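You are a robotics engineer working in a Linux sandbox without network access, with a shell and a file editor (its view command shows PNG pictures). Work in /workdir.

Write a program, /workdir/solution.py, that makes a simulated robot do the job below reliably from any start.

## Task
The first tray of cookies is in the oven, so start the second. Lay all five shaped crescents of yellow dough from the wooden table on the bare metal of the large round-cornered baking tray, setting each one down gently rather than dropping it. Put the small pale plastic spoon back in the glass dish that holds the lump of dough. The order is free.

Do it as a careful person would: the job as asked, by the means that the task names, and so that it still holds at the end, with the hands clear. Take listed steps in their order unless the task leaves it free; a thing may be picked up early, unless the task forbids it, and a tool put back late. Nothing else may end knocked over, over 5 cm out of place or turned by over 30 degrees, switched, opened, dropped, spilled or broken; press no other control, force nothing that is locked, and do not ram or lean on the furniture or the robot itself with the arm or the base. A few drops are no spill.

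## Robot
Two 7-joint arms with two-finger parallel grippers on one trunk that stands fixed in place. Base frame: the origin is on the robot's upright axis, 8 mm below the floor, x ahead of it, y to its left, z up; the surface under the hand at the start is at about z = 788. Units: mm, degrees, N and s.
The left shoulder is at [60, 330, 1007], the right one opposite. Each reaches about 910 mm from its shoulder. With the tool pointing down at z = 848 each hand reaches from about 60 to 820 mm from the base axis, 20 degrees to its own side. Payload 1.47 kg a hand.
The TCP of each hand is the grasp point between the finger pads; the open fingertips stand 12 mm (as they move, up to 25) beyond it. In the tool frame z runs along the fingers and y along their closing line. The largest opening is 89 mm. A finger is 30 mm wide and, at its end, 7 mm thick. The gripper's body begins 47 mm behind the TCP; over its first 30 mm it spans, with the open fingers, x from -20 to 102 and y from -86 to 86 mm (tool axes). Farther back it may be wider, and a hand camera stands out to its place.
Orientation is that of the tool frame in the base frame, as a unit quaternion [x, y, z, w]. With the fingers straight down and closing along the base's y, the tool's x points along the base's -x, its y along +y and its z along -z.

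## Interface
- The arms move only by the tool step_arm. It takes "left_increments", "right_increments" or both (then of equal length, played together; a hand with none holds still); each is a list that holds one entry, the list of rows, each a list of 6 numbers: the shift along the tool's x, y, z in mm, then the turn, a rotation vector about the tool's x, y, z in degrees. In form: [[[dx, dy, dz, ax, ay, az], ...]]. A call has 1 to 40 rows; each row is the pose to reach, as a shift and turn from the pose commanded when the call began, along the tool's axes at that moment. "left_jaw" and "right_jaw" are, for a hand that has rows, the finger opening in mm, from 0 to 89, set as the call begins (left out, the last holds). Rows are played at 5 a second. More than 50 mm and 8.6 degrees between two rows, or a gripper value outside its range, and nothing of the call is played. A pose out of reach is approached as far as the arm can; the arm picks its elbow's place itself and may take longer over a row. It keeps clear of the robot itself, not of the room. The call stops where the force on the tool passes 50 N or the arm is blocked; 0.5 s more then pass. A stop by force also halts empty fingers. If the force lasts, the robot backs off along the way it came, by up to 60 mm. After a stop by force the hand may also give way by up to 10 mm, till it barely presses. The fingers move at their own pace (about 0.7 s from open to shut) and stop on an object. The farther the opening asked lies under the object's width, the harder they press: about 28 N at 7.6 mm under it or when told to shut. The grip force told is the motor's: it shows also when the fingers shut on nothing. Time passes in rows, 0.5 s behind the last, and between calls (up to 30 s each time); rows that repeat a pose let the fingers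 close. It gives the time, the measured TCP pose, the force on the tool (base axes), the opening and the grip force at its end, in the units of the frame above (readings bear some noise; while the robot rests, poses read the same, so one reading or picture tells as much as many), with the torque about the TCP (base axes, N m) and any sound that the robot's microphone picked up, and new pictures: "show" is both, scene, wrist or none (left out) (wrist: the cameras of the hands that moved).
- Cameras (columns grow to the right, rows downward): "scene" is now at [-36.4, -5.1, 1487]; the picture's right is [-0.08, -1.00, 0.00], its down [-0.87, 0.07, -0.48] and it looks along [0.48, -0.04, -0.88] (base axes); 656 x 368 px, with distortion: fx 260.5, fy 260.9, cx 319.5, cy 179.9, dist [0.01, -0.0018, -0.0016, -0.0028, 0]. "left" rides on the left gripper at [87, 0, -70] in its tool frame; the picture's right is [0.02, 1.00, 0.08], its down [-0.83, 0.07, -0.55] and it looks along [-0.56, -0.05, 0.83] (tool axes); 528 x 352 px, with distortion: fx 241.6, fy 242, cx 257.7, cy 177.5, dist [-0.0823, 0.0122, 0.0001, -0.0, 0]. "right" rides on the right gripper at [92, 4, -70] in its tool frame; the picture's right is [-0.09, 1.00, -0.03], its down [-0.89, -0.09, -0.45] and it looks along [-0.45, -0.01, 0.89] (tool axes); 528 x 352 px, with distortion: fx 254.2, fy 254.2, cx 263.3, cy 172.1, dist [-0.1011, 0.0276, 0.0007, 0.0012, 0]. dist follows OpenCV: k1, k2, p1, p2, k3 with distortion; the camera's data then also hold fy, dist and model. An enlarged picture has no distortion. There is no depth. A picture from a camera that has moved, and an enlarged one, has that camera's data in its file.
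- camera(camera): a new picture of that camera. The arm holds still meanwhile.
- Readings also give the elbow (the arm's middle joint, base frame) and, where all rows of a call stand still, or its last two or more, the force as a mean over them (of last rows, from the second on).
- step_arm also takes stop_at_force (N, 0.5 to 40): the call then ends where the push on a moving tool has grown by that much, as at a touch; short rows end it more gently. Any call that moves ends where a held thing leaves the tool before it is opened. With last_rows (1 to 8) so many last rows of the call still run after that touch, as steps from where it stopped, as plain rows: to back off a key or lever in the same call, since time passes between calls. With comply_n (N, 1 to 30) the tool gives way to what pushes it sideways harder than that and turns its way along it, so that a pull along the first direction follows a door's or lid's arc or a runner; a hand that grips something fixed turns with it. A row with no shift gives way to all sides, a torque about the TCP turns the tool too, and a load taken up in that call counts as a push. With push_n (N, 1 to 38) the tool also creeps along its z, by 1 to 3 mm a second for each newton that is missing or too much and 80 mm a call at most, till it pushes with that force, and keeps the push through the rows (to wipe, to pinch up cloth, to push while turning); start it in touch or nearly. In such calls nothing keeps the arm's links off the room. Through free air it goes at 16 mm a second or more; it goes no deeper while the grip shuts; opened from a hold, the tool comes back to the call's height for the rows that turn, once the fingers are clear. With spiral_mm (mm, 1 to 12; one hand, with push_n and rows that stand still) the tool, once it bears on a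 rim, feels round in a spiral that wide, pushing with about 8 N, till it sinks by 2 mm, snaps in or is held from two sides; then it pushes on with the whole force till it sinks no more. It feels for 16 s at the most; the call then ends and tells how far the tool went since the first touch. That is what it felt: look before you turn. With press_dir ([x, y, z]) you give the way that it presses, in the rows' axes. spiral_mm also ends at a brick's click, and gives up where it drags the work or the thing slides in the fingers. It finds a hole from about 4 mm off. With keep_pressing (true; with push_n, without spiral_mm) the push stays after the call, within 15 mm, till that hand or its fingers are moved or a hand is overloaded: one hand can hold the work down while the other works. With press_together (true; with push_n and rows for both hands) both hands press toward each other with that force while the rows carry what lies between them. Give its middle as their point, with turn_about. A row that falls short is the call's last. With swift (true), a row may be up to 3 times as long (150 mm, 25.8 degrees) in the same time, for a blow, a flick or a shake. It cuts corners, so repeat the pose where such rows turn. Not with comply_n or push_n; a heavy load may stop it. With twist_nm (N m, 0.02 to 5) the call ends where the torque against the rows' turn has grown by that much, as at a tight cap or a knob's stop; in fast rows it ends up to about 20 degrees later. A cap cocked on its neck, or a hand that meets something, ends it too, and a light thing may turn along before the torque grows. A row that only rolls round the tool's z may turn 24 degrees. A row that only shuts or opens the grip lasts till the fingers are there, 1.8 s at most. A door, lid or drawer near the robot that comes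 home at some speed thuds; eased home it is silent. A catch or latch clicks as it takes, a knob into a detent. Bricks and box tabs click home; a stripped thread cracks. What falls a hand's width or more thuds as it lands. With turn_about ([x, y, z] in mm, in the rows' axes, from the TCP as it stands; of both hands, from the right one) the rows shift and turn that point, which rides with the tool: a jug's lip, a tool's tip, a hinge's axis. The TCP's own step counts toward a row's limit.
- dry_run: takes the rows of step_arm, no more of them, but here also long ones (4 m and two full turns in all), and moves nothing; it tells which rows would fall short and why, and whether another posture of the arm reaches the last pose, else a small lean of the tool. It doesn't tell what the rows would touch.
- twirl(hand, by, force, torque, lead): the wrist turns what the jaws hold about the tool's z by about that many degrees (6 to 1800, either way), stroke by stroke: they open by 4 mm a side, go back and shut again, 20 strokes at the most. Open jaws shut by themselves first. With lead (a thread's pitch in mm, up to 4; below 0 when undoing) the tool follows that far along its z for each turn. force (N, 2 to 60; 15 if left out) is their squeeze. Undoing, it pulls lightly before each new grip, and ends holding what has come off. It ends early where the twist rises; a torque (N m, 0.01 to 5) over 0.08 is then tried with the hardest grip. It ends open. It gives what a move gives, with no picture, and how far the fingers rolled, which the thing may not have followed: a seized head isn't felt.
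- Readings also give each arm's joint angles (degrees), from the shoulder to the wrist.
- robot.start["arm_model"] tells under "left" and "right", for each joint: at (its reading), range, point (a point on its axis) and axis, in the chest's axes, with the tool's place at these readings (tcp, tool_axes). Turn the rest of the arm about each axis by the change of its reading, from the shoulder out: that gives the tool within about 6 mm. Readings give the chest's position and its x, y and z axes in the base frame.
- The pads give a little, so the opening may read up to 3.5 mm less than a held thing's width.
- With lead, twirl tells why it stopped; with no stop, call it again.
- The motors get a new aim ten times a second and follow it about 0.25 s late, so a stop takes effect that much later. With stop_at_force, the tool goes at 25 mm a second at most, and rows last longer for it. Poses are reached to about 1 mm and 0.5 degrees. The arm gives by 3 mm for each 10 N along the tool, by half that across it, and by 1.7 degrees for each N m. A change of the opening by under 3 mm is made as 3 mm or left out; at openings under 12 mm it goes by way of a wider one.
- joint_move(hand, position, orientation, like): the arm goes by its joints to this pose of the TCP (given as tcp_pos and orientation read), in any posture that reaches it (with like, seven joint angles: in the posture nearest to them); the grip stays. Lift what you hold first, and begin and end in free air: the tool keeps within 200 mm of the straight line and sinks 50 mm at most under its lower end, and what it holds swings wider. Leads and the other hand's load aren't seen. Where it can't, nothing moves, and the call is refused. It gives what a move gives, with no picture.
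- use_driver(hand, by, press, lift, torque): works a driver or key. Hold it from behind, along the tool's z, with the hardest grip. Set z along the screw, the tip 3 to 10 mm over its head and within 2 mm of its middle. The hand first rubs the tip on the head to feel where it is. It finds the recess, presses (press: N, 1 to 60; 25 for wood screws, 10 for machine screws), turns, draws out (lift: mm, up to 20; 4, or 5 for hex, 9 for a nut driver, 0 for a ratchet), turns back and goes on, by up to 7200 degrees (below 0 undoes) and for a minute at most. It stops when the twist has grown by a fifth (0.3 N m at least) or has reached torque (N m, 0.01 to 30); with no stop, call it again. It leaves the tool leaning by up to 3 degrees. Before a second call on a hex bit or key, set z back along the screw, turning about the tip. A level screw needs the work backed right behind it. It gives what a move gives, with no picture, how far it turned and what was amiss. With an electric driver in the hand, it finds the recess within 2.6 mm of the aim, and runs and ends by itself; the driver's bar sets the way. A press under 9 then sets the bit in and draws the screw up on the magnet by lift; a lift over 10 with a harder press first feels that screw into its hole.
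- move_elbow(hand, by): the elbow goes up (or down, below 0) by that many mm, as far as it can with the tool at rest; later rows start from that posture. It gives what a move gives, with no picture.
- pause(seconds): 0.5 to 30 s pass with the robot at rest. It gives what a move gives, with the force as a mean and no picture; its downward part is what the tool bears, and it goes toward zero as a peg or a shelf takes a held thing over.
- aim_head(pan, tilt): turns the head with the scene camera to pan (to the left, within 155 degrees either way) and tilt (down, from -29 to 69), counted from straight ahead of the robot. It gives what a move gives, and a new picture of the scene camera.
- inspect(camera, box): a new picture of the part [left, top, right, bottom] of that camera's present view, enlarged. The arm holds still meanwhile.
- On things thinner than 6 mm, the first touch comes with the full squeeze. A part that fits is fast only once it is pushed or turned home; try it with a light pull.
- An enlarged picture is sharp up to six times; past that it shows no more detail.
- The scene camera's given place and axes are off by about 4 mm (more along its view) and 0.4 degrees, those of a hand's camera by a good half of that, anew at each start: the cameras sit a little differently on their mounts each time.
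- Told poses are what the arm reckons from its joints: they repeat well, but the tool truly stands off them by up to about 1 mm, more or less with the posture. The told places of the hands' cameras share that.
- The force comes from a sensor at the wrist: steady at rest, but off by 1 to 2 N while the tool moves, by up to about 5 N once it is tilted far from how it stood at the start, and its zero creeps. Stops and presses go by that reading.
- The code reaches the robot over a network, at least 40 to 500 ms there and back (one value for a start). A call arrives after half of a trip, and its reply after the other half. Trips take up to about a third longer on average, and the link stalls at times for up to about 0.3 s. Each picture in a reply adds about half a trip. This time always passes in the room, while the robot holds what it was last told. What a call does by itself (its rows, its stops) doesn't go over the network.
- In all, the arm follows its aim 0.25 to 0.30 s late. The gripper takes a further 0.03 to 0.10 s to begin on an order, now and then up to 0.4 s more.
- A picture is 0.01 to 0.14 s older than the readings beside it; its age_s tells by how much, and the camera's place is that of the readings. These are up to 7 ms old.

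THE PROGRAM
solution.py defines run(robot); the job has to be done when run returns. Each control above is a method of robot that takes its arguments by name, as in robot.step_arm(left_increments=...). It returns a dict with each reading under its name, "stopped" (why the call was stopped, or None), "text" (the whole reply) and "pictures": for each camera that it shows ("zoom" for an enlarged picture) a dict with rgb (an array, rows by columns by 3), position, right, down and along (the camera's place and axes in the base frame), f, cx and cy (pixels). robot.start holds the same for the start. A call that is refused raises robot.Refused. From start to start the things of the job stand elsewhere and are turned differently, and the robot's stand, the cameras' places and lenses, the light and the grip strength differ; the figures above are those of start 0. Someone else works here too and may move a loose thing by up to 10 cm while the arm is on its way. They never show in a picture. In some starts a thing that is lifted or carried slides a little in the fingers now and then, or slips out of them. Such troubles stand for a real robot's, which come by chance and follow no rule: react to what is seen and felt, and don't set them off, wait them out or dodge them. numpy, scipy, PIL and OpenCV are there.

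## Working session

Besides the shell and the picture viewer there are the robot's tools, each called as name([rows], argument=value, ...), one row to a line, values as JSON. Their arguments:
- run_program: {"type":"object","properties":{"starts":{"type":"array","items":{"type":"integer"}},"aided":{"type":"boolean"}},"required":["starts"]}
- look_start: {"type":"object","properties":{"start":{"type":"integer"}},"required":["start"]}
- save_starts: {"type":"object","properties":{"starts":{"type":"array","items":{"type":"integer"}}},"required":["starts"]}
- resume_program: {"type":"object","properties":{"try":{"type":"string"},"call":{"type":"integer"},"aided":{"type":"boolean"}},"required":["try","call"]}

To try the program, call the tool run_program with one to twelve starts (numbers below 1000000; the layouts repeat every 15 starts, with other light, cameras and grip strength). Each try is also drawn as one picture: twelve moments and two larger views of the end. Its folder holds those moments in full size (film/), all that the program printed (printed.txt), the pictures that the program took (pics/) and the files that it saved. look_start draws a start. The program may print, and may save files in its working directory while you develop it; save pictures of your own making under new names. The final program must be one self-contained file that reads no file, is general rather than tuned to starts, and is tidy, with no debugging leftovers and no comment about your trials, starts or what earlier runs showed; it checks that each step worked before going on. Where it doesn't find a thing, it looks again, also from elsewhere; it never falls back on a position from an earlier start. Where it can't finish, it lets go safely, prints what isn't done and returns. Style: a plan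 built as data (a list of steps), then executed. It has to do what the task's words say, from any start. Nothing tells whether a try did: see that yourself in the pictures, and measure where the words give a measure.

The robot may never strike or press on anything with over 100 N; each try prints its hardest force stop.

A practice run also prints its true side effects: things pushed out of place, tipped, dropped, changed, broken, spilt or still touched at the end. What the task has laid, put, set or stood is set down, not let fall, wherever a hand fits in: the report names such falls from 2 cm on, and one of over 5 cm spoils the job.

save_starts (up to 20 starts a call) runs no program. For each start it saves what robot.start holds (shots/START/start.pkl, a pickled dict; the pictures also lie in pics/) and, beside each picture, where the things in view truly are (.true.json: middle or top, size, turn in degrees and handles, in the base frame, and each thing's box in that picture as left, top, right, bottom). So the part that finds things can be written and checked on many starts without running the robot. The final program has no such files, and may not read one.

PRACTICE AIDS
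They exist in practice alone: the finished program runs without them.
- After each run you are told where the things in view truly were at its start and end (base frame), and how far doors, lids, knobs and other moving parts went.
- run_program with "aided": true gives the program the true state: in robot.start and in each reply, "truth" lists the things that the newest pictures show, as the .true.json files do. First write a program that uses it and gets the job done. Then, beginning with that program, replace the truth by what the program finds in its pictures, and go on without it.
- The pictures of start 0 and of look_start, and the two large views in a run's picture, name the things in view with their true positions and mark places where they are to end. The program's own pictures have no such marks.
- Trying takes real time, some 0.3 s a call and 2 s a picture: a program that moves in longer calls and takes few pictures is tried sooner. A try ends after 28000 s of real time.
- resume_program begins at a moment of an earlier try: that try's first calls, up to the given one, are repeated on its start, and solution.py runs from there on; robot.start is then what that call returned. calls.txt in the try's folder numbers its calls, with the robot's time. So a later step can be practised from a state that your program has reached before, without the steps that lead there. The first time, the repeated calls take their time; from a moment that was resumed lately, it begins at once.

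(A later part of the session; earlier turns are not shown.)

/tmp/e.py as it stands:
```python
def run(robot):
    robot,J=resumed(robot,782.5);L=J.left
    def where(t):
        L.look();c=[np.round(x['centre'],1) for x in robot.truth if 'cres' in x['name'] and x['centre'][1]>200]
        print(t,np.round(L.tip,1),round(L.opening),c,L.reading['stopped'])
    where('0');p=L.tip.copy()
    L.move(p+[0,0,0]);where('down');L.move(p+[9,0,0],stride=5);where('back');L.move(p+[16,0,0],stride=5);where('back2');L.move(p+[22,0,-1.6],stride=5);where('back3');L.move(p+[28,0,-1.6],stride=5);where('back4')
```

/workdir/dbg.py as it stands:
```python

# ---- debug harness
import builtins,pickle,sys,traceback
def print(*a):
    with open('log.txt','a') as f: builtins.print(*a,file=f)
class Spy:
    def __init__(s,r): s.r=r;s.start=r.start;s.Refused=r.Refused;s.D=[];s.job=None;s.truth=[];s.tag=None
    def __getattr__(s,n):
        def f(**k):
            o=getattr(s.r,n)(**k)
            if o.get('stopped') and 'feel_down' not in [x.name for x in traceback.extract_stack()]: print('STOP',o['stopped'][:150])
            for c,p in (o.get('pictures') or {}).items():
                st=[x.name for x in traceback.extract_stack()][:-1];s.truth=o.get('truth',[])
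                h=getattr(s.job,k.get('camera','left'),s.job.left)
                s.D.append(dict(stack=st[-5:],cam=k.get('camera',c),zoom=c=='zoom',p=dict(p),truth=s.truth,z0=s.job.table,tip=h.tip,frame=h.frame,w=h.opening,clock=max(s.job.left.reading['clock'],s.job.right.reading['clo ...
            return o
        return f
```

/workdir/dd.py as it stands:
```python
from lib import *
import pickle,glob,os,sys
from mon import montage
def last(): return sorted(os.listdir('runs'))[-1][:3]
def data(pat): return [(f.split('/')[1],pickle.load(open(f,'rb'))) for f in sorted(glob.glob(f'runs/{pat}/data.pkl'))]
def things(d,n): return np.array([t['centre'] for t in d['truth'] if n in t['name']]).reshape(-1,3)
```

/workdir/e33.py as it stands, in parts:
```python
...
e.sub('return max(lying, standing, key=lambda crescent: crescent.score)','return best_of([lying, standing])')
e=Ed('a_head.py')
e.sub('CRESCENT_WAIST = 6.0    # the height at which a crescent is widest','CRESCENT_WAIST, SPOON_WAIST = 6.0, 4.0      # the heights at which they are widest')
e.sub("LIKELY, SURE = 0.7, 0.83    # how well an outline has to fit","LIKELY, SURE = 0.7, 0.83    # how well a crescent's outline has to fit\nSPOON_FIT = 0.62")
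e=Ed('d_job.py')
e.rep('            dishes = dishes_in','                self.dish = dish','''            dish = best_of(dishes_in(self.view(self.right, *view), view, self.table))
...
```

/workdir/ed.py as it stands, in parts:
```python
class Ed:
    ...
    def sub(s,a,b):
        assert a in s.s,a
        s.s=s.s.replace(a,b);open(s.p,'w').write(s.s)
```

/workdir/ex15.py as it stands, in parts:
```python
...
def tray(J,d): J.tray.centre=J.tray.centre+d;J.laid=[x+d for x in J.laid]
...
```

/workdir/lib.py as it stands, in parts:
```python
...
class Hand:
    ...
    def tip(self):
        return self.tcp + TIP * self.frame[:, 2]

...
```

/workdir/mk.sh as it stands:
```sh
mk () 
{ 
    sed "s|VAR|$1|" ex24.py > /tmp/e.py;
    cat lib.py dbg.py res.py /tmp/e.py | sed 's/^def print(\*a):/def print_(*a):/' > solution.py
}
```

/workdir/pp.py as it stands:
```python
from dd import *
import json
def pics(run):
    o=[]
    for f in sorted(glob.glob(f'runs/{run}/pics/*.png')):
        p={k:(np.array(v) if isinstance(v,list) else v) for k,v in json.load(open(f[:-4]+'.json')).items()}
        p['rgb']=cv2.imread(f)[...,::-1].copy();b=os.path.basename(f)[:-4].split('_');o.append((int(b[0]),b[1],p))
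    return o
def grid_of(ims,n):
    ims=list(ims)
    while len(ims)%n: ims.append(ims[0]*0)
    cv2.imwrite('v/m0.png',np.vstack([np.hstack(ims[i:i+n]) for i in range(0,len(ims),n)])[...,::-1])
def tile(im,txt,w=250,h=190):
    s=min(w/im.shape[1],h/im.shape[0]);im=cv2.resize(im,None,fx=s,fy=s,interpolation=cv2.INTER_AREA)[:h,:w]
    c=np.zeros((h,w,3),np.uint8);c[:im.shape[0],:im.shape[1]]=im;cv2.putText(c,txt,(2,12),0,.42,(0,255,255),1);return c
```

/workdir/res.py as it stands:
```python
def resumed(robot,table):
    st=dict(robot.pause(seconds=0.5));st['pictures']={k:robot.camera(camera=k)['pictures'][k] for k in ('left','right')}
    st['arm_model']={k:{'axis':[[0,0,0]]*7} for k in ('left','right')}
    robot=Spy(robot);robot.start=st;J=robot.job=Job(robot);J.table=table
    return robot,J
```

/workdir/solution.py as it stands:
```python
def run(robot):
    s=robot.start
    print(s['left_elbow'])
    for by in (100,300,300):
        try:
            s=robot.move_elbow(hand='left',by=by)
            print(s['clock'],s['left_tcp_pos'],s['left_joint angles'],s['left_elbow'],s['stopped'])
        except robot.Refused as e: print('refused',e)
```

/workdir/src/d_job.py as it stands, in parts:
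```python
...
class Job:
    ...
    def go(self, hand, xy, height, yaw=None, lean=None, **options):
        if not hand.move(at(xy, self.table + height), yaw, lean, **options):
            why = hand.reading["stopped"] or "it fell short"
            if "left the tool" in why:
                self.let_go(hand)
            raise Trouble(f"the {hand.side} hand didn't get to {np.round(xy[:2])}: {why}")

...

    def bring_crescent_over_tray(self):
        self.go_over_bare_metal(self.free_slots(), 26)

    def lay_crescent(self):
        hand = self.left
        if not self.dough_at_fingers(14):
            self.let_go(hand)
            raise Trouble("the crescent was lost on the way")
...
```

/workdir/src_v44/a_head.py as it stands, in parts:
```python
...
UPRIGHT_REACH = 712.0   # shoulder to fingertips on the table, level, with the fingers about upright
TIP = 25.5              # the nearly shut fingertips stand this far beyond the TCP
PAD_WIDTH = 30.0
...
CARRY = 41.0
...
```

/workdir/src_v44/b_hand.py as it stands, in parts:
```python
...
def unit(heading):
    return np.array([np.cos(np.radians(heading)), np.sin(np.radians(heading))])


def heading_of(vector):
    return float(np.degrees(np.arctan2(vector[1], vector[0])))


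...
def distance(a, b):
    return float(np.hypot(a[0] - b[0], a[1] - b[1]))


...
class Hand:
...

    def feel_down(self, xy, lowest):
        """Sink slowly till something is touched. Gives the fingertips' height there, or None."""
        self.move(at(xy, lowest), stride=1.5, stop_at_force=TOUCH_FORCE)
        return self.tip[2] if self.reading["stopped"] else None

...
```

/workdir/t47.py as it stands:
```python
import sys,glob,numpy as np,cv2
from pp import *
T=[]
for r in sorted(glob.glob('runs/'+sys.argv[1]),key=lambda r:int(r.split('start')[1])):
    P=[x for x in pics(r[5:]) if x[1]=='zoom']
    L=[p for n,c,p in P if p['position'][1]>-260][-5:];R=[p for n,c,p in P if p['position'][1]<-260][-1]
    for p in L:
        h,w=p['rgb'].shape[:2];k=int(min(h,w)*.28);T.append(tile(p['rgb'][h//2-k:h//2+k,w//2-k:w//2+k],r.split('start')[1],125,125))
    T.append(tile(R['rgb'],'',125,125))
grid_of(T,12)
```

```bash
cd /workdir && cat > ex24.py <<'E'
def run(robot):
    robot,J=resumed(robot,782.5);L=J.left
    def where(t):
        print(t,np.round(L.tip),round(L.yaw),L.reading['left_joint angles'],L.reading['left_elbow'],L.reading['stopped'])
    where('0');p=L.tip.copy()
    VAR
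E
. ./mk.sh && mk "y=L.yaw;[(L.move(p+f*(np.array([543,55,p[2]])-p),y+f*(-30-y),stride=25),where(f)) for f in (.25,.5,.75,1)]"
```

```text
(no output)
```

resume_program(try="044_start726", call=65)

```text
start 726: the program ran to its end; ended at 132 s after 7 calls; force stops 0; side effects: crescent is still touched; picture: runs/055_start726/film.png
truly, at the start (base frame, mm): dough crescent middle [278.0, 282.0, 788.0]; round-cornered baking tray middle [567.0, -32.0, 797.0], turned -95.0 degrees; dough crescent middle [414.0, 237.0, 788.0]; dough crescent middle [763.0, 222.0, 788.0]; dough crescent middle [808.0, 346.0, 788.0]; dough crescent middle [347.0, 229.0, 788.0]; plastic spoon middle [413.0, -561.0, 784.0], turned 29.0 degrees; glass dish middle [658.0, -446.0, 804.0], turned -14.0 degrees
truly, at the end (base frame, mm): dough crescent middle [539.0, 56.0, 827.0]; round-cornered baking tray middle [567.0, -32.0, 797.0], turned -95.0 degrees; dough crescent middle [661.0, 20.0, 791.0]; dough crescent middle [763.0, 222.0, 788.0]; dough crescent middle [808.0, 346.0, 788.0]; dough crescent middle [347.0, 229.0, 788.0]; plastic spoon middle [413.0, -561.0, 784.0], turned 29.0 degrees; glass dish middle [658.0, -446.0, 804.0], turned -14.0 degrees; mixer speed slider middle [634.0, -689.0, 936.0], slid to 0.0 (shut 0.0, open 24.0); dough bit middle [626.0, -461.0, 792.0]; dough bit middle [638.0, -429.0, 791.0]; dough lump middle [683.0, -447.0, 802.0]; hand mixer middle [605.0, -691.0, 857.0], turned -88.0 degrees
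truly, parts that move: mixer speed slider slides from 0 (shut) to 24 (open) mm: 0 at the start, 0 to 0 on the way, 0 at the end
0 [279. 280. 822.] -65 [58.6, -61.3, -52.1, 169.7, -48.3, 68.0, -15.1] [-30.0, 557.8, 1175.9] None
0.25 [345. 224. 823.] -56 [78.2, -40.0, -60.3, 157.1, -43.6, 54.3, -2.6] [70.1, 503.9, 1248.2] None
0.5 [411. 168. 822.] -47 [103.5, -22.2, -78.8, 142.5, -30.8, 46.6, 0.5] [134.0, 416.1, 1281.9] None
0.75 [477. 111. 822.] -39 [143.2, -24.5, -112.3, 124.5, -30.1, 50.1, 10.4] [201.0, 375.0, 1265.2] None
1 [543.  55. 822.] -30 [163.1, -37.8, -124.5, 103.6, -36.1, 58.7, 23.2] [267.1, 348.1, 1219.8] None
```

```bash
cd /workdir && . ./mk.sh && mk "L.reading=robot.move_elbow(hand='left',by=200);where('up');print(L.reading['left_tcp_pos'],L.tcp,L.reading['clock']);y=L.yaw;[(L.move(p+f*(np.array([543,55,p[2]])-p),y+f*(-30-y),stride=25),where(f)) for f in (.25,.5,.75,1,1.4)]"
```

```text
(no output)
```

resume_program(try="044_start726", call=65)

```text
start 726: the program ran to its end; ended at 136 s after 9 calls; force stops 0; side effects: crescent is still touched; picture: runs/056_start726/film.png
truly, at the start (base frame, mm): dough crescent middle [278.0, 282.0, 788.0]; round-cornered baking tray middle [567.0, -32.0, 797.0], turned -95.0 degrees; dough crescent middle [414.0, 237.0, 788.0]; dough crescent middle [763.0, 222.0, 788.0]; dough crescent middle [808.0, 346.0, 788.0]; dough crescent middle [347.0, 229.0, 788.0]; plastic spoon middle [413.0, -561.0, 784.0], turned 29.0 degrees; glass dish middle [658.0, -446.0, 804.0], turned -14.0 degrees
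truly, at the end (base frame, mm): dough crescent middle [626.0, -19.0, 828.0]; round-cornered baking tray middle [567.0, -32.0, 797.0], turned -95.0 degrees; dough crescent middle [661.0, 20.0, 791.0]; dough crescent middle [763.0, 222.0, 788.0]; dough crescent middle [347.0, 229.0, 788.0]; plastic spoon middle [413.0, -561.0, 784.0], turned 29.0 degrees; glass dish middle [658.0, -446.0, 804.0], turned -14.0 degrees; mixer speed slider middle [634.0, -689.0, 936.0], slid to 0.0 (shut 0.0, open 24.0); dough bit middle [626.0, -461.0, 792.0]; dough bit middle [638.0, -429.0, 791.0]; dough lump middle [683.0, -447.0, 802.0]; hand mixer middle [605.0, -691.0, 857.0], turned -88.0 degrees
truly, parts that move: mixer speed slider slides from 0 (shut) to 24 (open) mm: 0 at the start, 0 to 0 on the way, 0 at the end
0 [279. 280. 822.] -65 [58.6, -61.3, -52.1, 169.7, -48.3, 68.0, -15.1] [-29.9, 558.0, 1176.0] None
up [279. 280. 822.] -65 [57.8, -60.6, -51.3, 169.9, -47.5, 67.3, -15.8] [-33.0, 554.0, 1179.1] None
[279.4, 279.8, 847.9] [279.5 279.8 847.8] 127.0
0.25 [345. 224. 823.] -56 [77.6, -38.4, -59.6, 156.7, -41.8, 53.6, -3.8] [69.1, 497.2, 1253.1] None
0.5 [411. 168. 822.] -48 [101.7, -19.8, -77.1, 142.7, -27.4, 45.4, -2.2] [128.0, 405.9, 1287.0] None
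0.75 [477. 111. 823.] -39 [144.9, -22.2, -114.6, 125.1, -27.2, 48.7, 8.6] [194.9, 366.0, 1270.0] None
1 [543.  55. 822.] -30 [164.1, -36.6, -126.1, 103.9, -34.4, 57.7, 21.8] [264.0, 343.9, 1224.0] None
1.4 [629. -20. 823.] -18 [175.5, -80.0, -90.2, 63.7, -80.8, 94.3, 41.2] [351.9, 300.0, 1058.1] None
```

```bash
cd /workdir && . ./mk.sh && mk "y=L.yaw;[(L.move(p+f*(np.array([543,55,p[2]])-p),y+f*(-30-y),stride=25) if f!='u' else setattr(L,'reading',robot.move_elbow(hand='left',by=200)),where(f)) for f in (.3,'u',.6,1.4,0,.5,'u',1.4)]"
```

```text
(no output)
```

resume_program(try="044_start726", call=65)

```text
start 726: the program ran to its end; ended at 146 s after 11 calls; force stops 0; side effects: crescent is still touched; picture: runs/057_start726/film.png
truly, at the start (base frame, mm): dough crescent middle [278.0, 282.0, 788.0]; round-cornered baking tray middle [567.0, -32.0, 797.0], turned -95.0 degrees; dough crescent middle [414.0, 237.0, 788.0]; dough crescent middle [763.0, 222.0, 788.0]; dough crescent middle [808.0, 346.0, 788.0]; dough crescent middle [347.0, 229.0, 788.0]; plastic spoon middle [413.0, -561.0, 784.0], turned 29.0 degrees; glass dish middle [658.0, -446.0, 804.0], turned -14.0 degrees
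truly, at the end (base frame, mm): dough crescent middle [644.0, -35.0, 828.0]; round-cornered baking tray middle [567.0, -32.0, 797.0], turned -95.0 degrees; dough crescent middle [661.0, 20.0, 791.0]; dough crescent middle [347.0, 229.0, 788.0]; plastic spoon middle [413.0, -561.0, 784.0], turned 29.0 degrees; glass dish middle [658.0, -446.0, 804.0], turned -14.0 degrees; mixer speed slider middle [634.0, -689.0, 936.0], slid to 0.0 (shut 0.0, open 24.0); dough bit middle [626.0, -461.0, 792.0]; dough bit middle [638.0, -429.0, 791.0]; dough lump middle [683.0, -447.0, 802.0]; hand mixer middle [605.0, -691.0, 857.0], turned -88.0 degrees
truly, parts that move: mixer speed slider slides from 0 (shut) to 24 (open) mm: 0 at the start, 0 to 0 on the way, 0 at the end
0 [279. 280. 822.] -65 [58.6, -61.3, -52.1, 169.7, -48.3, 68.0, -15.1] [-29.9, 558.0, 1176.0] None
0.3 [359. 212. 823.] -55 [83.3, -36.4, -63.4, 153.9, -42.3, 52.7, -0.8] [88.0, 489.1, 1256.9] None
u [359. 212. 823.] -55 [36.0, -18.3, -15.1, 156.5, -7.0, 41.6, -27.9] [33.1, 366.8, 1300.8] None
0.6 [437. 145. 822.] -44 [38.7, 1.1, -12.4, 137.3, 0.0, 41.4, -17.8] [111.1, 303.1, 1298.9] None
1.4 [648. -35. 823.] -16 [37.0, 54.0, -10.3, 55.9, 9.0, 70.6, 12.0] [278.9, 175.8, 1136.9] None
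0 [279. 280. 822.] -65 [26.5, -44.6, -17.2, 173.1, -15.5, 51.3, -40.8] [-85.1, 420.0, 1250.9] None
0.5 [411. 168. 822.] -48 [36.2, -4.9, -11.3, 144.0, -1.7, 40.7, -21.5] [87.0, 323.0, 1303.0] None
u [411. 168. 822.] -48 [36.2, -4.9, -11.3, 144.0, -1.7, 40.7, -21.4] [87.0, 323.0, 1303.0] None
1.4 [648. -35. 823.] -16 [37.4, 54.4, -10.7, 55.5, 9.1, 70.9, 12.0] [278.9, 175.0, 1136.1] None
```

```bash
cd /workdir && python - <<'E'
from ed import Ed
e=Ed('a_head.py')
e.sub("TIP = 25.5 ","FOLDED_REACH = 340.0    # nearer than this, the arm is folded so far that its elbow stands aside\nTIP = 25.5 ")
e=Ed('b_hand.py')
e.sub("    def feel_down(self","""    def raise_elbow(self):
        with suppress(self.robot.Refused):
            self.reading = self.robot.move_elbow(hand=self.side, by=200)

    def feel_down(self""")
e=Ed('d_job.py')
e.sub("""    def bring_crescent_over_tray(self):
""","""    def bring_crescent_over_tray(self):
        hand, xy = self.left, self.left.tip[:2]
        too_near = FOLDED_REACH - distance(xy, hand.shoulder)
        if too_near > 0:    # an elbow that is left aside would swing the shoulder into its stop
            self.go(hand, xy + too_near * unit(heading_of(self.tray.centre - xy)), CARRY, stride=25)
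            hand.raise_elbow()
""")
E
sh build.sh final && awk 'length>120' solution.py; python -c "
for s in (2106,2217,2318,2409,2503,2614,2702,2805,2915,3017,3121,3224): print(s,s%15,end='; ')"
```

```text
2106 6; 2217 12; 2318 8; 2409 9; 2503 13; 2614 4; 2702 2; 2805 0; 2915 5; 3017 2; 3121 1; 3224 14; 
```

run_program(starts=[2106,2217,2318,2409,2503,2614,2702,2805,2915,3021,3121,3224])

```text
start 2106: the program ran to its end; ended at 642 s after 309 calls; force stops 0; side effects: none; picture: runs/058_start2106/film.png
truly, at the start (base frame, mm): dough crescent middle [278.0, 282.0, 788.0]; round-cornered baking tray middle [567.0, -32.0, 797.0], turned -95.0 degrees; dough crescent middle [414.0, 237.0, 788.0]; dough crescent middle [763.0, 222.0, 788.0]; dough crescent middle [808.0, 346.0, 788.0]; dough crescent middle [347.0, 229.0, 788.0]; plastic spoon middle [413.0, -561.0, 784.0], turned 29.0 degrees; glass dish middle [658.0, -446.0, 804.0], turned -14.0 degrees
truly, at the end (base frame, mm): dough crescent middle [666.0, 19.0, 791.0]; round-cornered baking tray middle [567.0, -32.0, 797.0], turned -95.0 degrees; dough crescent middle [538.0, 35.0, 791.0]; dough crescent middle [472.0, 39.0, 791.0]; dough crescent middle [415.0, 42.0, 791.0]; dough crescent middle [602.0, 26.0, 791.0]; plastic spoon middle [623.0, -451.0, 797.0], turned -83.0 degrees; glass dish middle [658.0, -446.0, 804.0], turned -14.0 degrees; mixer speed slider middle [634.0, -689.0, 936.0], slid to 0.0 (shut 0.0, open 24.0); dough bit middle [626.0, -461.0, 792.0]; dough bit middle [638.0, -429.0, 791.0]; dough lump middle [683.0, -447.0, 802.0]; hand mixer middle [605.0, -691.0, 857.0], turned -88.0 degrees
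truly, parts that move: mixer speed slider slides from 0 (shut) to 24 (open) mm: 0 at the start, 0 to 0 on the way, 0 at the end
lay crescent 1 on the tray: the crescent has stayed on the table
All done.

start 2217: the program ran to its end; ended at 420 s after 278 calls; force stops 0; side effects: none; picture: runs/058_start2217/film.png
truly, at the start (base frame, mm): dough crescent middle [307.0, 319.0, 786.0]; round-cornered baking tray middle [600.0, -26.0, 795.0], turned -83.0 degrees; dough crescent middle [720.0, 263.0, 786.0]; dough crescent middle [534.0, 345.0, 786.0]; dough crescent middle [525.0, 270.0, 786.0]; dough crescent middle [259.0, 229.0, 786.0]; plastic spoon middle [339.0, -330.0, 782.0], turned -1.0 degrees; glass dish middle [618.0, -466.0, 802.0], turned -64.0 degrees
truly, at the end (base frame, mm): dough crescent middle [433.0, 14.0, 789.0]; round-cornered baking tray middle [600.0, -26.0, 795.0], turned -83.0 degrees; dough crescent middle [629.0, 39.0, 789.0]; dough crescent middle [565.0, 32.0, 789.0]; dough crescent middle [688.0, 48.0, 789.0]; dough crescent middle [494.0, 27.0, 789.0]; plastic spoon middle [594.0, -440.0, 796.0], turned 51.0 degrees; glass dish middle [618.0, -466.0, 802.0], turned -64.0 degrees; dough bit middle [587.0, -450.0, 790.0]; dough lump middle [633.0, -485.0, 800.0]; mixer speed slider middle [721.0, -678.0, 934.0], slid to 0.0 (shut 0.0, open 24.0); dough bit middle [619.0, -439.0, 789.0]; hand mixer middle [692.0, -683.0, 855.0], turned -82.0 degrees
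truly, parts that move: mixer speed slider slides from 0 (shut) to 24 (open) mm: 0 at the start, 0 to 0 on the way, 0 at the end
lay crescent 5 on the tray: the crescent has stayed on the table
All done.

start 2318: the program ran to its end; ended at 463 s after 288 calls; force stops 0; side effects: none; picture: runs/058_start2318/film.png
truly, at the start (base frame, mm): dough crescent middle [466.0, 245.0, 778.0]; round-cornered baking tray middle [637.0, -123.0, 788.0], turned -90.0 degrees; dough crescent middle [585.0, 166.0, 778.0]; dough crescent middle [790.0, 165.0, 778.0]; dough crescent middle [787.0, 216.0, 778.0]; dough crescent middle [445.0, 183.0, 778.0]; plastic spoon middle [400.0, -514.0, 775.0], turned 50.0 degrees; glass dish middle [649.0, -491.0, 794.0], turned 16.0 degrees
truly, at the end (base frame, mm): dough crescent middle [542.0, -62.0, 781.0]; round-cornered baking tray middle [637.0, -123.0, 788.0], turned -90.0 degrees; dough crescent middle [601.0, -60.0, 781.0]; dough crescent middle [471.0, -128.0, 781.0]; dough crescent middle [518.0, -163.0, 781.0]; dough crescent middle [477.0, -62.0, 781.0]; plastic spoon middle [620.0, -510.0, 788.0], turned -58.0 degrees; glass dish middle [649.0, -491.0, 794.0], turned 16.0 degrees; dough bit middle [623.0, -486.0, 782.0]; dough bit middle [628.0, -519.0, 783.0]; dough lump middle [671.0, -479.0, 792.0]; mixer speed slider middle [679.0, -785.0, 927.0], slid to 0.0 (shut 0.0, open 24.0)
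truly, parts that move: mixer speed slider slides from 0 (shut) to 24 (open) mm: 0 at the start, 0 to 0 on the way, 0 at the end
All done.

start 2409: the program ran to its end; ended at 457 s after 296 calls; force stops 0; side effects: none; picture: runs/058_start2409/film.png
truly, at the start (base frame, mm): dough crescent middle [525.0, 248.0, 788.0]; round-cornered baking tray middle [596.0, -155.0, 797.0], turned -92.0 degrees; dough crescent middle [626.0, 170.0, 788.0]; dough crescent middle [812.0, 116.0, 788.0]; dough crescent middle [666.0, 84.0, 788.0]; dough crescent middle [354.0, 193.0, 788.0]; plastic spoon middle [335.0, -653.0, 784.0], turned 92.0 degrees; glass dish middle [560.0, -520.0, 804.0], turned -101.0 degrees; dough bit middle [545.0, -488.0, 792.0]; dough bit middle [577.0, -499.0, 791.0]
truly, at the end (base frame, mm): dough crescent middle [561.0, -164.0, 791.0]; round-cornered baking tray middle [596.0, -155.0, 797.0], turned -92.0 degrees; dough crescent middle [563.0, -93.0, 791.0]; dough crescent middle [497.0, -159.0, 791.0]; dough crescent middle [436.0, -92.0, 791.0]; dough crescent middle [499.0, -92.0, 791.0]; plastic spoon middle [555.0, -492.0, 796.0], turned -170.0 degrees; glass dish middle [560.0, -520.0, 804.0], turned -101.0 degrees; dough bit middle [545.0, -488.0, 792.0]; dough lump middle [561.0, -545.0, 802.0]; dough bit middle [577.0, -499.0, 791.0]; mixer speed slider middle [612.0, -818.0, 936.0], slid to 0.0 (shut 0.0, open 24.0)
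truly, parts that move: mixer speed slider slides from 0 (shut) to 24 (open) mm: 0 at the start, 0 to 0 on the way, 0 at the end
lay crescent 2 on the tray: the crescent has stayed on the table
All done.

start 2503: the program ran to its end; ended at 484 s after 311 calls; force stops 0; side effects: none; picture: runs/058_start2503/film.png
truly, at the start (base frame, mm): dough crescent middle [562.0, 162.0, 793.0]; round-cornered baking tray middle [594.0, -132.0, 802.0], turned -92.0 degrees; dough crescent middle [460.0, 231.0, 793.0]; dough crescent middle [812.0, 135.0, 793.0]; dough crescent middle [764.0, 198.0, 793.0]; dough crescent middle [329.0, 169.0, 793.0]; plastic spoon middle [288.0, -369.0, 789.0], turned -33.0 degrees; glass dish middle [662.0, -554.0, 809.0], turned -57.0 degrees
truly, at the end (base frame, mm): dough crescent middle [570.0, -73.0, 796.0]; round-cornered baking tray middle [594.0, -132.0, 802.0], turned -92.0 degrees; dough crescent middle [629.0, -72.0, 796.0]; dough crescent middle [558.0, -139.0, 796.0]; dough crescent middle [452.0, -60.0, 796.0]; dough crescent middle [499.0, -67.0, 796.0]; plastic spoon middle [636.0, -525.0, 804.0], turned 58.0 degrees; glass dish middle [662.0, -554.0, 809.0], turned -57.0 degrees; dough bit middle [630.0, -543.0, 797.0]; dough bit middle [660.0, -528.0, 796.0]; dough lump middle [680.0, -572.0, 807.0]; mixer speed slider middle [609.0, -795.0, 941.0], slid to 0.0 (shut 0.0, open 24.0)
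truly, parts that move: mixer speed slider slides from 0 (shut) to 24 (open) mm: 0 at the start, 0 to 0 on the way, 0 at the end; left mixer spindle turns from 0 (shut) to 360 (open) degrees: 0 at the start, 0 to 0 on the way, 0 at the end
All done.

start 2614: the program ran to its end; ended at 516 s after 285 calls; force stops 0; side effects: none; picture: runs/058_start2614/film.png
truly, at the start (base frame, mm): dough crescent middle [536.0, 338.0, 778.0]; round-cornered baking tray middle [467.0, -20.0, 788.0], turned -84.0 degrees; dough crescent middle [659.0, 301.0, 778.0]; dough crescent middle [602.0, 314.0, 778.0]; dough crescent middle [437.0, 321.0, 778.0]; dough crescent middle [264.0, 331.0, 778.0]; plastic spoon middle [221.0, -521.0, 775.0], turned 69.0 degrees; glass dish middle [549.0, -471.0, 794.0], turned -124.0 degrees
truly, at the end (base frame, mm): dough crescent middle [502.0, 57.0, 781.0]; round-cornered baking tray middle [467.0, -20.0, 788.0], turned -84.0 degrees; dough crescent middle [432.0, 50.0, 781.0]; dough crescent middle [363.0, 28.0, 781.0]; dough crescent middle [557.0, 47.0, 783.0]; dough crescent middle [280.0, 8.0, 781.0]; plastic spoon middle [552.0, -443.0, 786.0], turned 167.0 degrees; glass dish middle [549.0, -471.0, 794.0], turned -124.0 degrees; mixer speed slider middle [610.0, -704.0, 927.0], slid to 0.0 (shut 0.0, open 24.0); dough lump middle [540.0, -494.0, 792.0]; dough bit middle [547.0, -436.0, 783.0]; dough bit middle [573.0, -458.0, 782.0]; hand mixer middle [581.0, -706.0, 848.0], turned -88.0 degrees
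truly, parts that move: mixer speed slider slides from 0 (shut) to 24 (open) mm: 0 at the start, 0 to 0 on the way, 0 at the end
All done.

start 2702: the program ran to its end; ended at 463 s after 256 calls; force stops 0; side effects: none; picture: runs/058_start2702/film.png
truly, at the start (base frame, mm): dough crescent middle [322.0, 303.0, 791.0]; round-cornered baking tray middle [551.0, -17.0, 801.0], turned -81.0 degrees; dough crescent middle [476.0, 212.0, 791.0]; dough crescent middle [631.0, 282.0, 791.0]; dough crescent middle [719.0, 345.0, 791.0]; dough crescent middle [295.0, 243.0, 791.0]; plastic spoon middle [316.0, -455.0, 788.0], turned -91.0 degrees; glass dish middle [541.0, -422.0, 807.0], turned -80.0 degrees; dough bit middle [515.0, -398.0, 796.0]; dough bit middle [549.0, -396.0, 795.0]
truly, at the end (base frame, mm): dough crescent middle [580.0, 49.0, 794.0]; round-cornered baking tray middle [551.0, -17.0, 801.0], turned -81.0 degrees; dough crescent middle [642.0, 59.0, 794.0]; dough crescent middle [510.0, 42.0, 794.0]; dough crescent middle [366.0, -2.0, 794.0]; dough crescent middle [446.0, 30.0, 794.0]; plastic spoon middle [524.0, -386.0, 802.0], turned 35.0 degrees; glass dish middle [541.0, -422.0, 807.0], turned -80.0 degrees; dough lump middle [551.0, -445.0, 805.0]; mixer speed slider middle [695.0, -664.0, 940.0], slid to 0.0 (shut 0.0, open 24.0); dough bit middle [515.0, -398.0, 796.0]; dough bit middle [549.0, -396.0, 795.0]; hand mixer middle [667.0, -670.0, 861.0], turned -80.0 degrees
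truly, parts that move: mixer speed slider slides from 0 (shut) to 24 (open) mm: 0 at the start, 0 to 0 on the way, 0 at the end
All done.

start 2805: the program ran to its end; ended at 413 s after 268 calls; force stops 0; side effects: none; picture: runs/058_start2805/film.png
truly, at the start (base frame, mm): dough crescent middle [520.0, 373.0, 794.0]; round-cornered baking tray middle [607.0, 5.0, 803.0], turned -84.0 degrees; dough crescent middle [541.0, 276.0, 794.0]; dough crescent middle [751.0, 257.0, 794.0]; dough crescent middle [602.0, 291.0, 794.0]; dough crescent middle [359.0, 350.0, 794.0]; plastic spoon middle [332.0, -398.0, 790.0], turned -85.0 degrees; glass dish middle [535.0, -389.0, 810.0], turned -72.0 degrees; dough bit middle [539.0, -362.0, 797.0]; dough bit middle [506.0, -369.0, 798.0]
truly, at the end (base frame, mm): dough crescent middle [548.0, 78.0, 798.0]; round-cornered baking tray middle [607.0, 5.0, 803.0], turned -84.0 degrees; dough crescent middle [628.0, 68.0, 797.0]; dough crescent middle [439.0, 47.0, 798.0]; dough crescent middle [691.0, 74.0, 797.0]; dough crescent middle [501.0, 58.0, 797.0]; plastic spoon middle [520.0, -364.0, 802.0], turned 37.0 degrees; glass dish middle [535.0, -389.0, 810.0], turned -72.0 degrees; mixer speed slider middle [721.0, -648.0, 942.0], slid to 0.0 (shut 0.0, open 24.0); dough lump middle [548.0, -410.0, 808.0]; dough bit middle [506.0, -369.0, 798.0]; dough bit middle [539.0, -362.0, 797.0]; hand mixer middle [692.0, -652.0, 863.0], turned -83.0 degrees
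truly, parts that move: mixer speed slider slides from 0 (shut) to 24 (open) mm: 0 at the start, 0 to 0 on the way, 0 at the end
All done.

start 2915: the program ran to its end; ended at 480 s after 278 calls; force stops 0; side effects: none; picture: runs/058_start2915/film.png
truly, at the start (base frame, mm): dough crescent middle [537.0, 269.0, 777.0]; round-cornered baking tray middle [578.0, -32.0, 787.0], turned -82.0 degrees; dough crescent middle [541.0, 327.0, 777.0]; dough crescent middle [676.0, 320.0, 777.0]; dough crescent middle [743.0, 243.0, 777.0]; dough crescent middle [296.0, 300.0, 777.0]; plastic spoon middle [345.0, -408.0, 773.0], turned 136.0 degrees; glass dish middle [599.0, -433.0, 793.0], turned -44.0 degrees; dough bit middle [590.0, -407.0, 780.0]; dough bit middle [564.0, -429.0, 781.0]; dough lump middle [620.0, -445.0, 791.0]
truly, at the end (base frame, mm): dough crescent middle [672.0, 41.0, 780.0]; round-cornered baking tray middle [578.0, -32.0, 787.0], turned -82.0 degrees; dough crescent middle [603.0, 33.0, 780.0]; dough crescent middle [412.0, 8.0, 780.0]; dough crescent middle [475.0, 15.0, 780.0]; dough crescent middle [539.0, 25.0, 780.0]; plastic spoon middle [573.0, -423.0, 785.0], turned -112.0 degrees; glass dish middle [599.0, -433.0, 793.0], turned -44.0 degrees; dough bit middle [564.0, -429.0, 781.0]; dough lump middle [620.0, -445.0, 791.0]; mixer speed slider middle [712.0, -681.0, 926.0], slid to 0.0 (shut 0.0, open 24.0); dough bit middle [590.0, -407.0, 780.0]; hand mixer middle [684.0, -687.0, 847.0], turned -81.0 degrees
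truly, parts that move: mixer speed slider slides from 0 (shut) to 24 (open) mm: 0 at the start, 0 to 0 on the way, 0 at the end
lay crescent 4 on the tray: the crescent has stayed on the table
All done.

start 3021: the program ran to its end; ended at 485 s after 286 calls; force stops 0; side effects: none; picture: runs/058_start3021/film.png
truly, at the start (base frame, mm): dough crescent middle [278.0, 282.0, 788.0]; round-cornered baking tray middle [567.0, -32.0, 797.0], turned -95.0 degrees; dough crescent middle [414.0, 237.0, 788.0]; dough crescent middle [763.0, 222.0, 788.0]; dough crescent middle [808.0, 346.0, 788.0]; dough crescent middle [347.0, 229.0, 788.0]; plastic spoon middle [413.0, -561.0, 784.0], turned 29.0 degrees; glass dish middle [658.0, -446.0, 804.0], turned -14.0 degrees; dough bit middle [626.0, -461.0, 792.0]; dough lump middle [683.0, -447.0, 802.0]
truly, at the end (base frame, mm): dough crescent middle [601.0, 26.0, 791.0]; round-cornered baking tray middle [567.0, -32.0, 797.0], turned -95.0 degrees; dough crescent middle [665.0, 19.0, 791.0]; dough crescent middle [471.0, 38.0, 791.0]; dough crescent middle [411.0, 41.0, 791.0]; dough crescent middle [535.0, 31.0, 791.0]; plastic spoon middle [631.0, -453.0, 796.0], turned -82.0 degrees; glass dish middle [658.0, -446.0, 804.0], turned -14.0 degrees; mixer speed slider middle [634.0, -689.0, 936.0], slid to 0.0 (shut 0.0, open 24.0); dough bit middle [626.0, -461.0, 792.0]; dough bit middle [638.0, -429.0, 791.0]; dough lump middle [683.0, -447.0, 802.0]; hand mixer middle [605.0, -691.0, 857.0], turned -88.0 degrees
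truly, parts that move: mixer speed slider slides from 0 (shut) to 24 (open) mm: 0 at the start, 0 to 0 on the way, 0 at the end
All done.

start 3121: the program ran to its end; ended at 437 s after 275 calls; force stops 0; side effects: none; picture: runs/058_start3121/film.png
truly, at the start (base frame, mm): dough crescent middle [576.0, 409.0, 785.0]; round-cornered baking tray middle [613.0, 21.0, 794.0], turned 98.0 degrees; dough crescent middle [528.0, 388.0, 785.0]; dough crescent middle [455.0, 261.0, 785.0]; dough crescent middle [710.0, 428.0, 785.0]; dough crescent middle [472.0, 375.0, 785.0]; plastic spoon middle [416.0, -414.0, 781.0], turned -32.0 degrees; glass dish middle [748.0, -378.0, 801.0], turned 77.0 degrees
truly, at the end (base frame, mm): dough crescent middle [568.0, 78.0, 788.0]; round-cornered baking tray middle [613.0, 21.0, 794.0], turned 98.0 degrees; dough crescent middle [694.0, 96.0, 788.0]; dough crescent middle [631.0, 88.0, 788.0]; dough crescent middle [503.0, 70.0, 788.0]; dough crescent middle [444.0, 58.0, 789.0]; plastic spoon middle [758.0, -404.0, 793.0], turned 9.0 degrees; glass dish middle [748.0, -378.0, 801.0], turned 77.0 degrees; mixer speed slider middle [731.0, -609.0, 933.0], slid to 0.0 (shut 0.0, open 24.0); hand mixer middle [703.0, -615.0, 854.0], turned -80.0 degrees; dough bit middle [731.0, -399.0, 788.0]; dough lump middle [748.0, -353.0, 799.0]; dough bit middle [763.0, -410.0, 789.0]
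truly, parts that move: mixer speed slider slides from 0 (shut) to 24 (open) mm: 0 at the start, 0 to 0 on the way, 0 at the end; left mixer spindle turns from 0 (shut) to 360 (open) degrees: 0 at the start, 0 to 0 on the way, 0 at the end
lay crescent 4 on the tray: the crescent has stayed on the table
All done.

start 3224: the program ran to its end; ended at 505 s after 253 calls; force stops 0; side effects: none; picture: runs/058_start3224/film.png
truly, at the start (base frame, mm): dough crescent middle [481.0, 300.0, 785.0]; round-cornered baking tray middle [618.0, -87.0, 795.0], turned -93.0 degrees; dough crescent middle [358.0, 277.0, 785.0]; dough crescent middle [473.0, 178.0, 785.0]; dough crescent middle [688.0, 166.0, 785.0]; dough crescent middle [544.0, 291.0, 785.0]; plastic spoon middle [298.0, -566.0, 782.0], turned 33.0 degrees; glass dish middle [552.0, -483.0, 801.0], turned -51.0 degrees; dough bit middle [547.0, -456.0, 789.0]; dough bit middle [518.0, -474.0, 790.0]
truly, at the end (base frame, mm): dough crescent middle [657.0, -26.0, 788.0]; round-cornered baking tray middle [618.0, -87.0, 795.0], turned -93.0 degrees; dough crescent middle [588.0, -96.0, 788.0]; dough crescent middle [461.0, -17.0, 788.0]; dough crescent middle [521.0, -20.0, 788.0]; dough crescent middle [591.0, -23.0, 788.0]; plastic spoon middle [529.0, -466.0, 793.0], turned 57.0 degrees; glass dish middle [552.0, -483.0, 801.0], turned -51.0 degrees; dough lump middle [572.0, -498.0, 799.0]; dough bit middle [518.0, -474.0, 790.0]; dough bit middle [547.0, -456.0, 789.0]; mixer speed slider middle [619.0, -749.0, 934.0], slid to 0.0 (shut 0.0, open 24.0); hand mixer middle [590.0, -749.0, 855.0], turned -92.0 degrees
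truly, parts that move: mixer speed slider slides from 0 (shut) to 24 (open) mm: 0 at the start, 0 to 0 on the way, 0 at the end; left mixer spindle turns from 0 (shut) to 360 (open) degrees: 0 at the start, 0 to 0 on the way, 0 at the end
All done.
```

```bash
cd /workdir && cp solution.py final_d.py && rm -rf src_v58 && cp -r src src_v58 && python t47.py '058_*' && cp v/m0.png v/m1.png && cat > t53.py <<'E'
import sys
from pp import *
T=[]
for r in sorted(glob.glob('runs/'+sys.argv[1])):
    if 'stayed' not in open(r+'/printed.txt').read(): continue
    P=[x for x in pics(r[5:]) if x[2]['position'][1]>-260]
    for i in range(2,len(P)-6):
        low=lambda k:P[k][1]=='zoom' and P[k][2]['position'][2]<980
        if low(i) and low(i-1) and P[i+1][1]=='left' and P[i+1][2]['position'][2]>1200 and P[i][2]['position'][2]<P[i-1][2]['position'][2]-8:
            j=[k for k in range(i+1,len(P)) if low(k)][0]
            for k in (i-2,i-1,i,j-1,j,j+1):
                n,c,p=P[k];T.append(tile(p['rgb'],f"{r[-4:]} {n} z{p['position'][2]:.0f}",230,170))
grid_of(T,6)
E
python t53.py '058_*'
```

```text
(no output)
```

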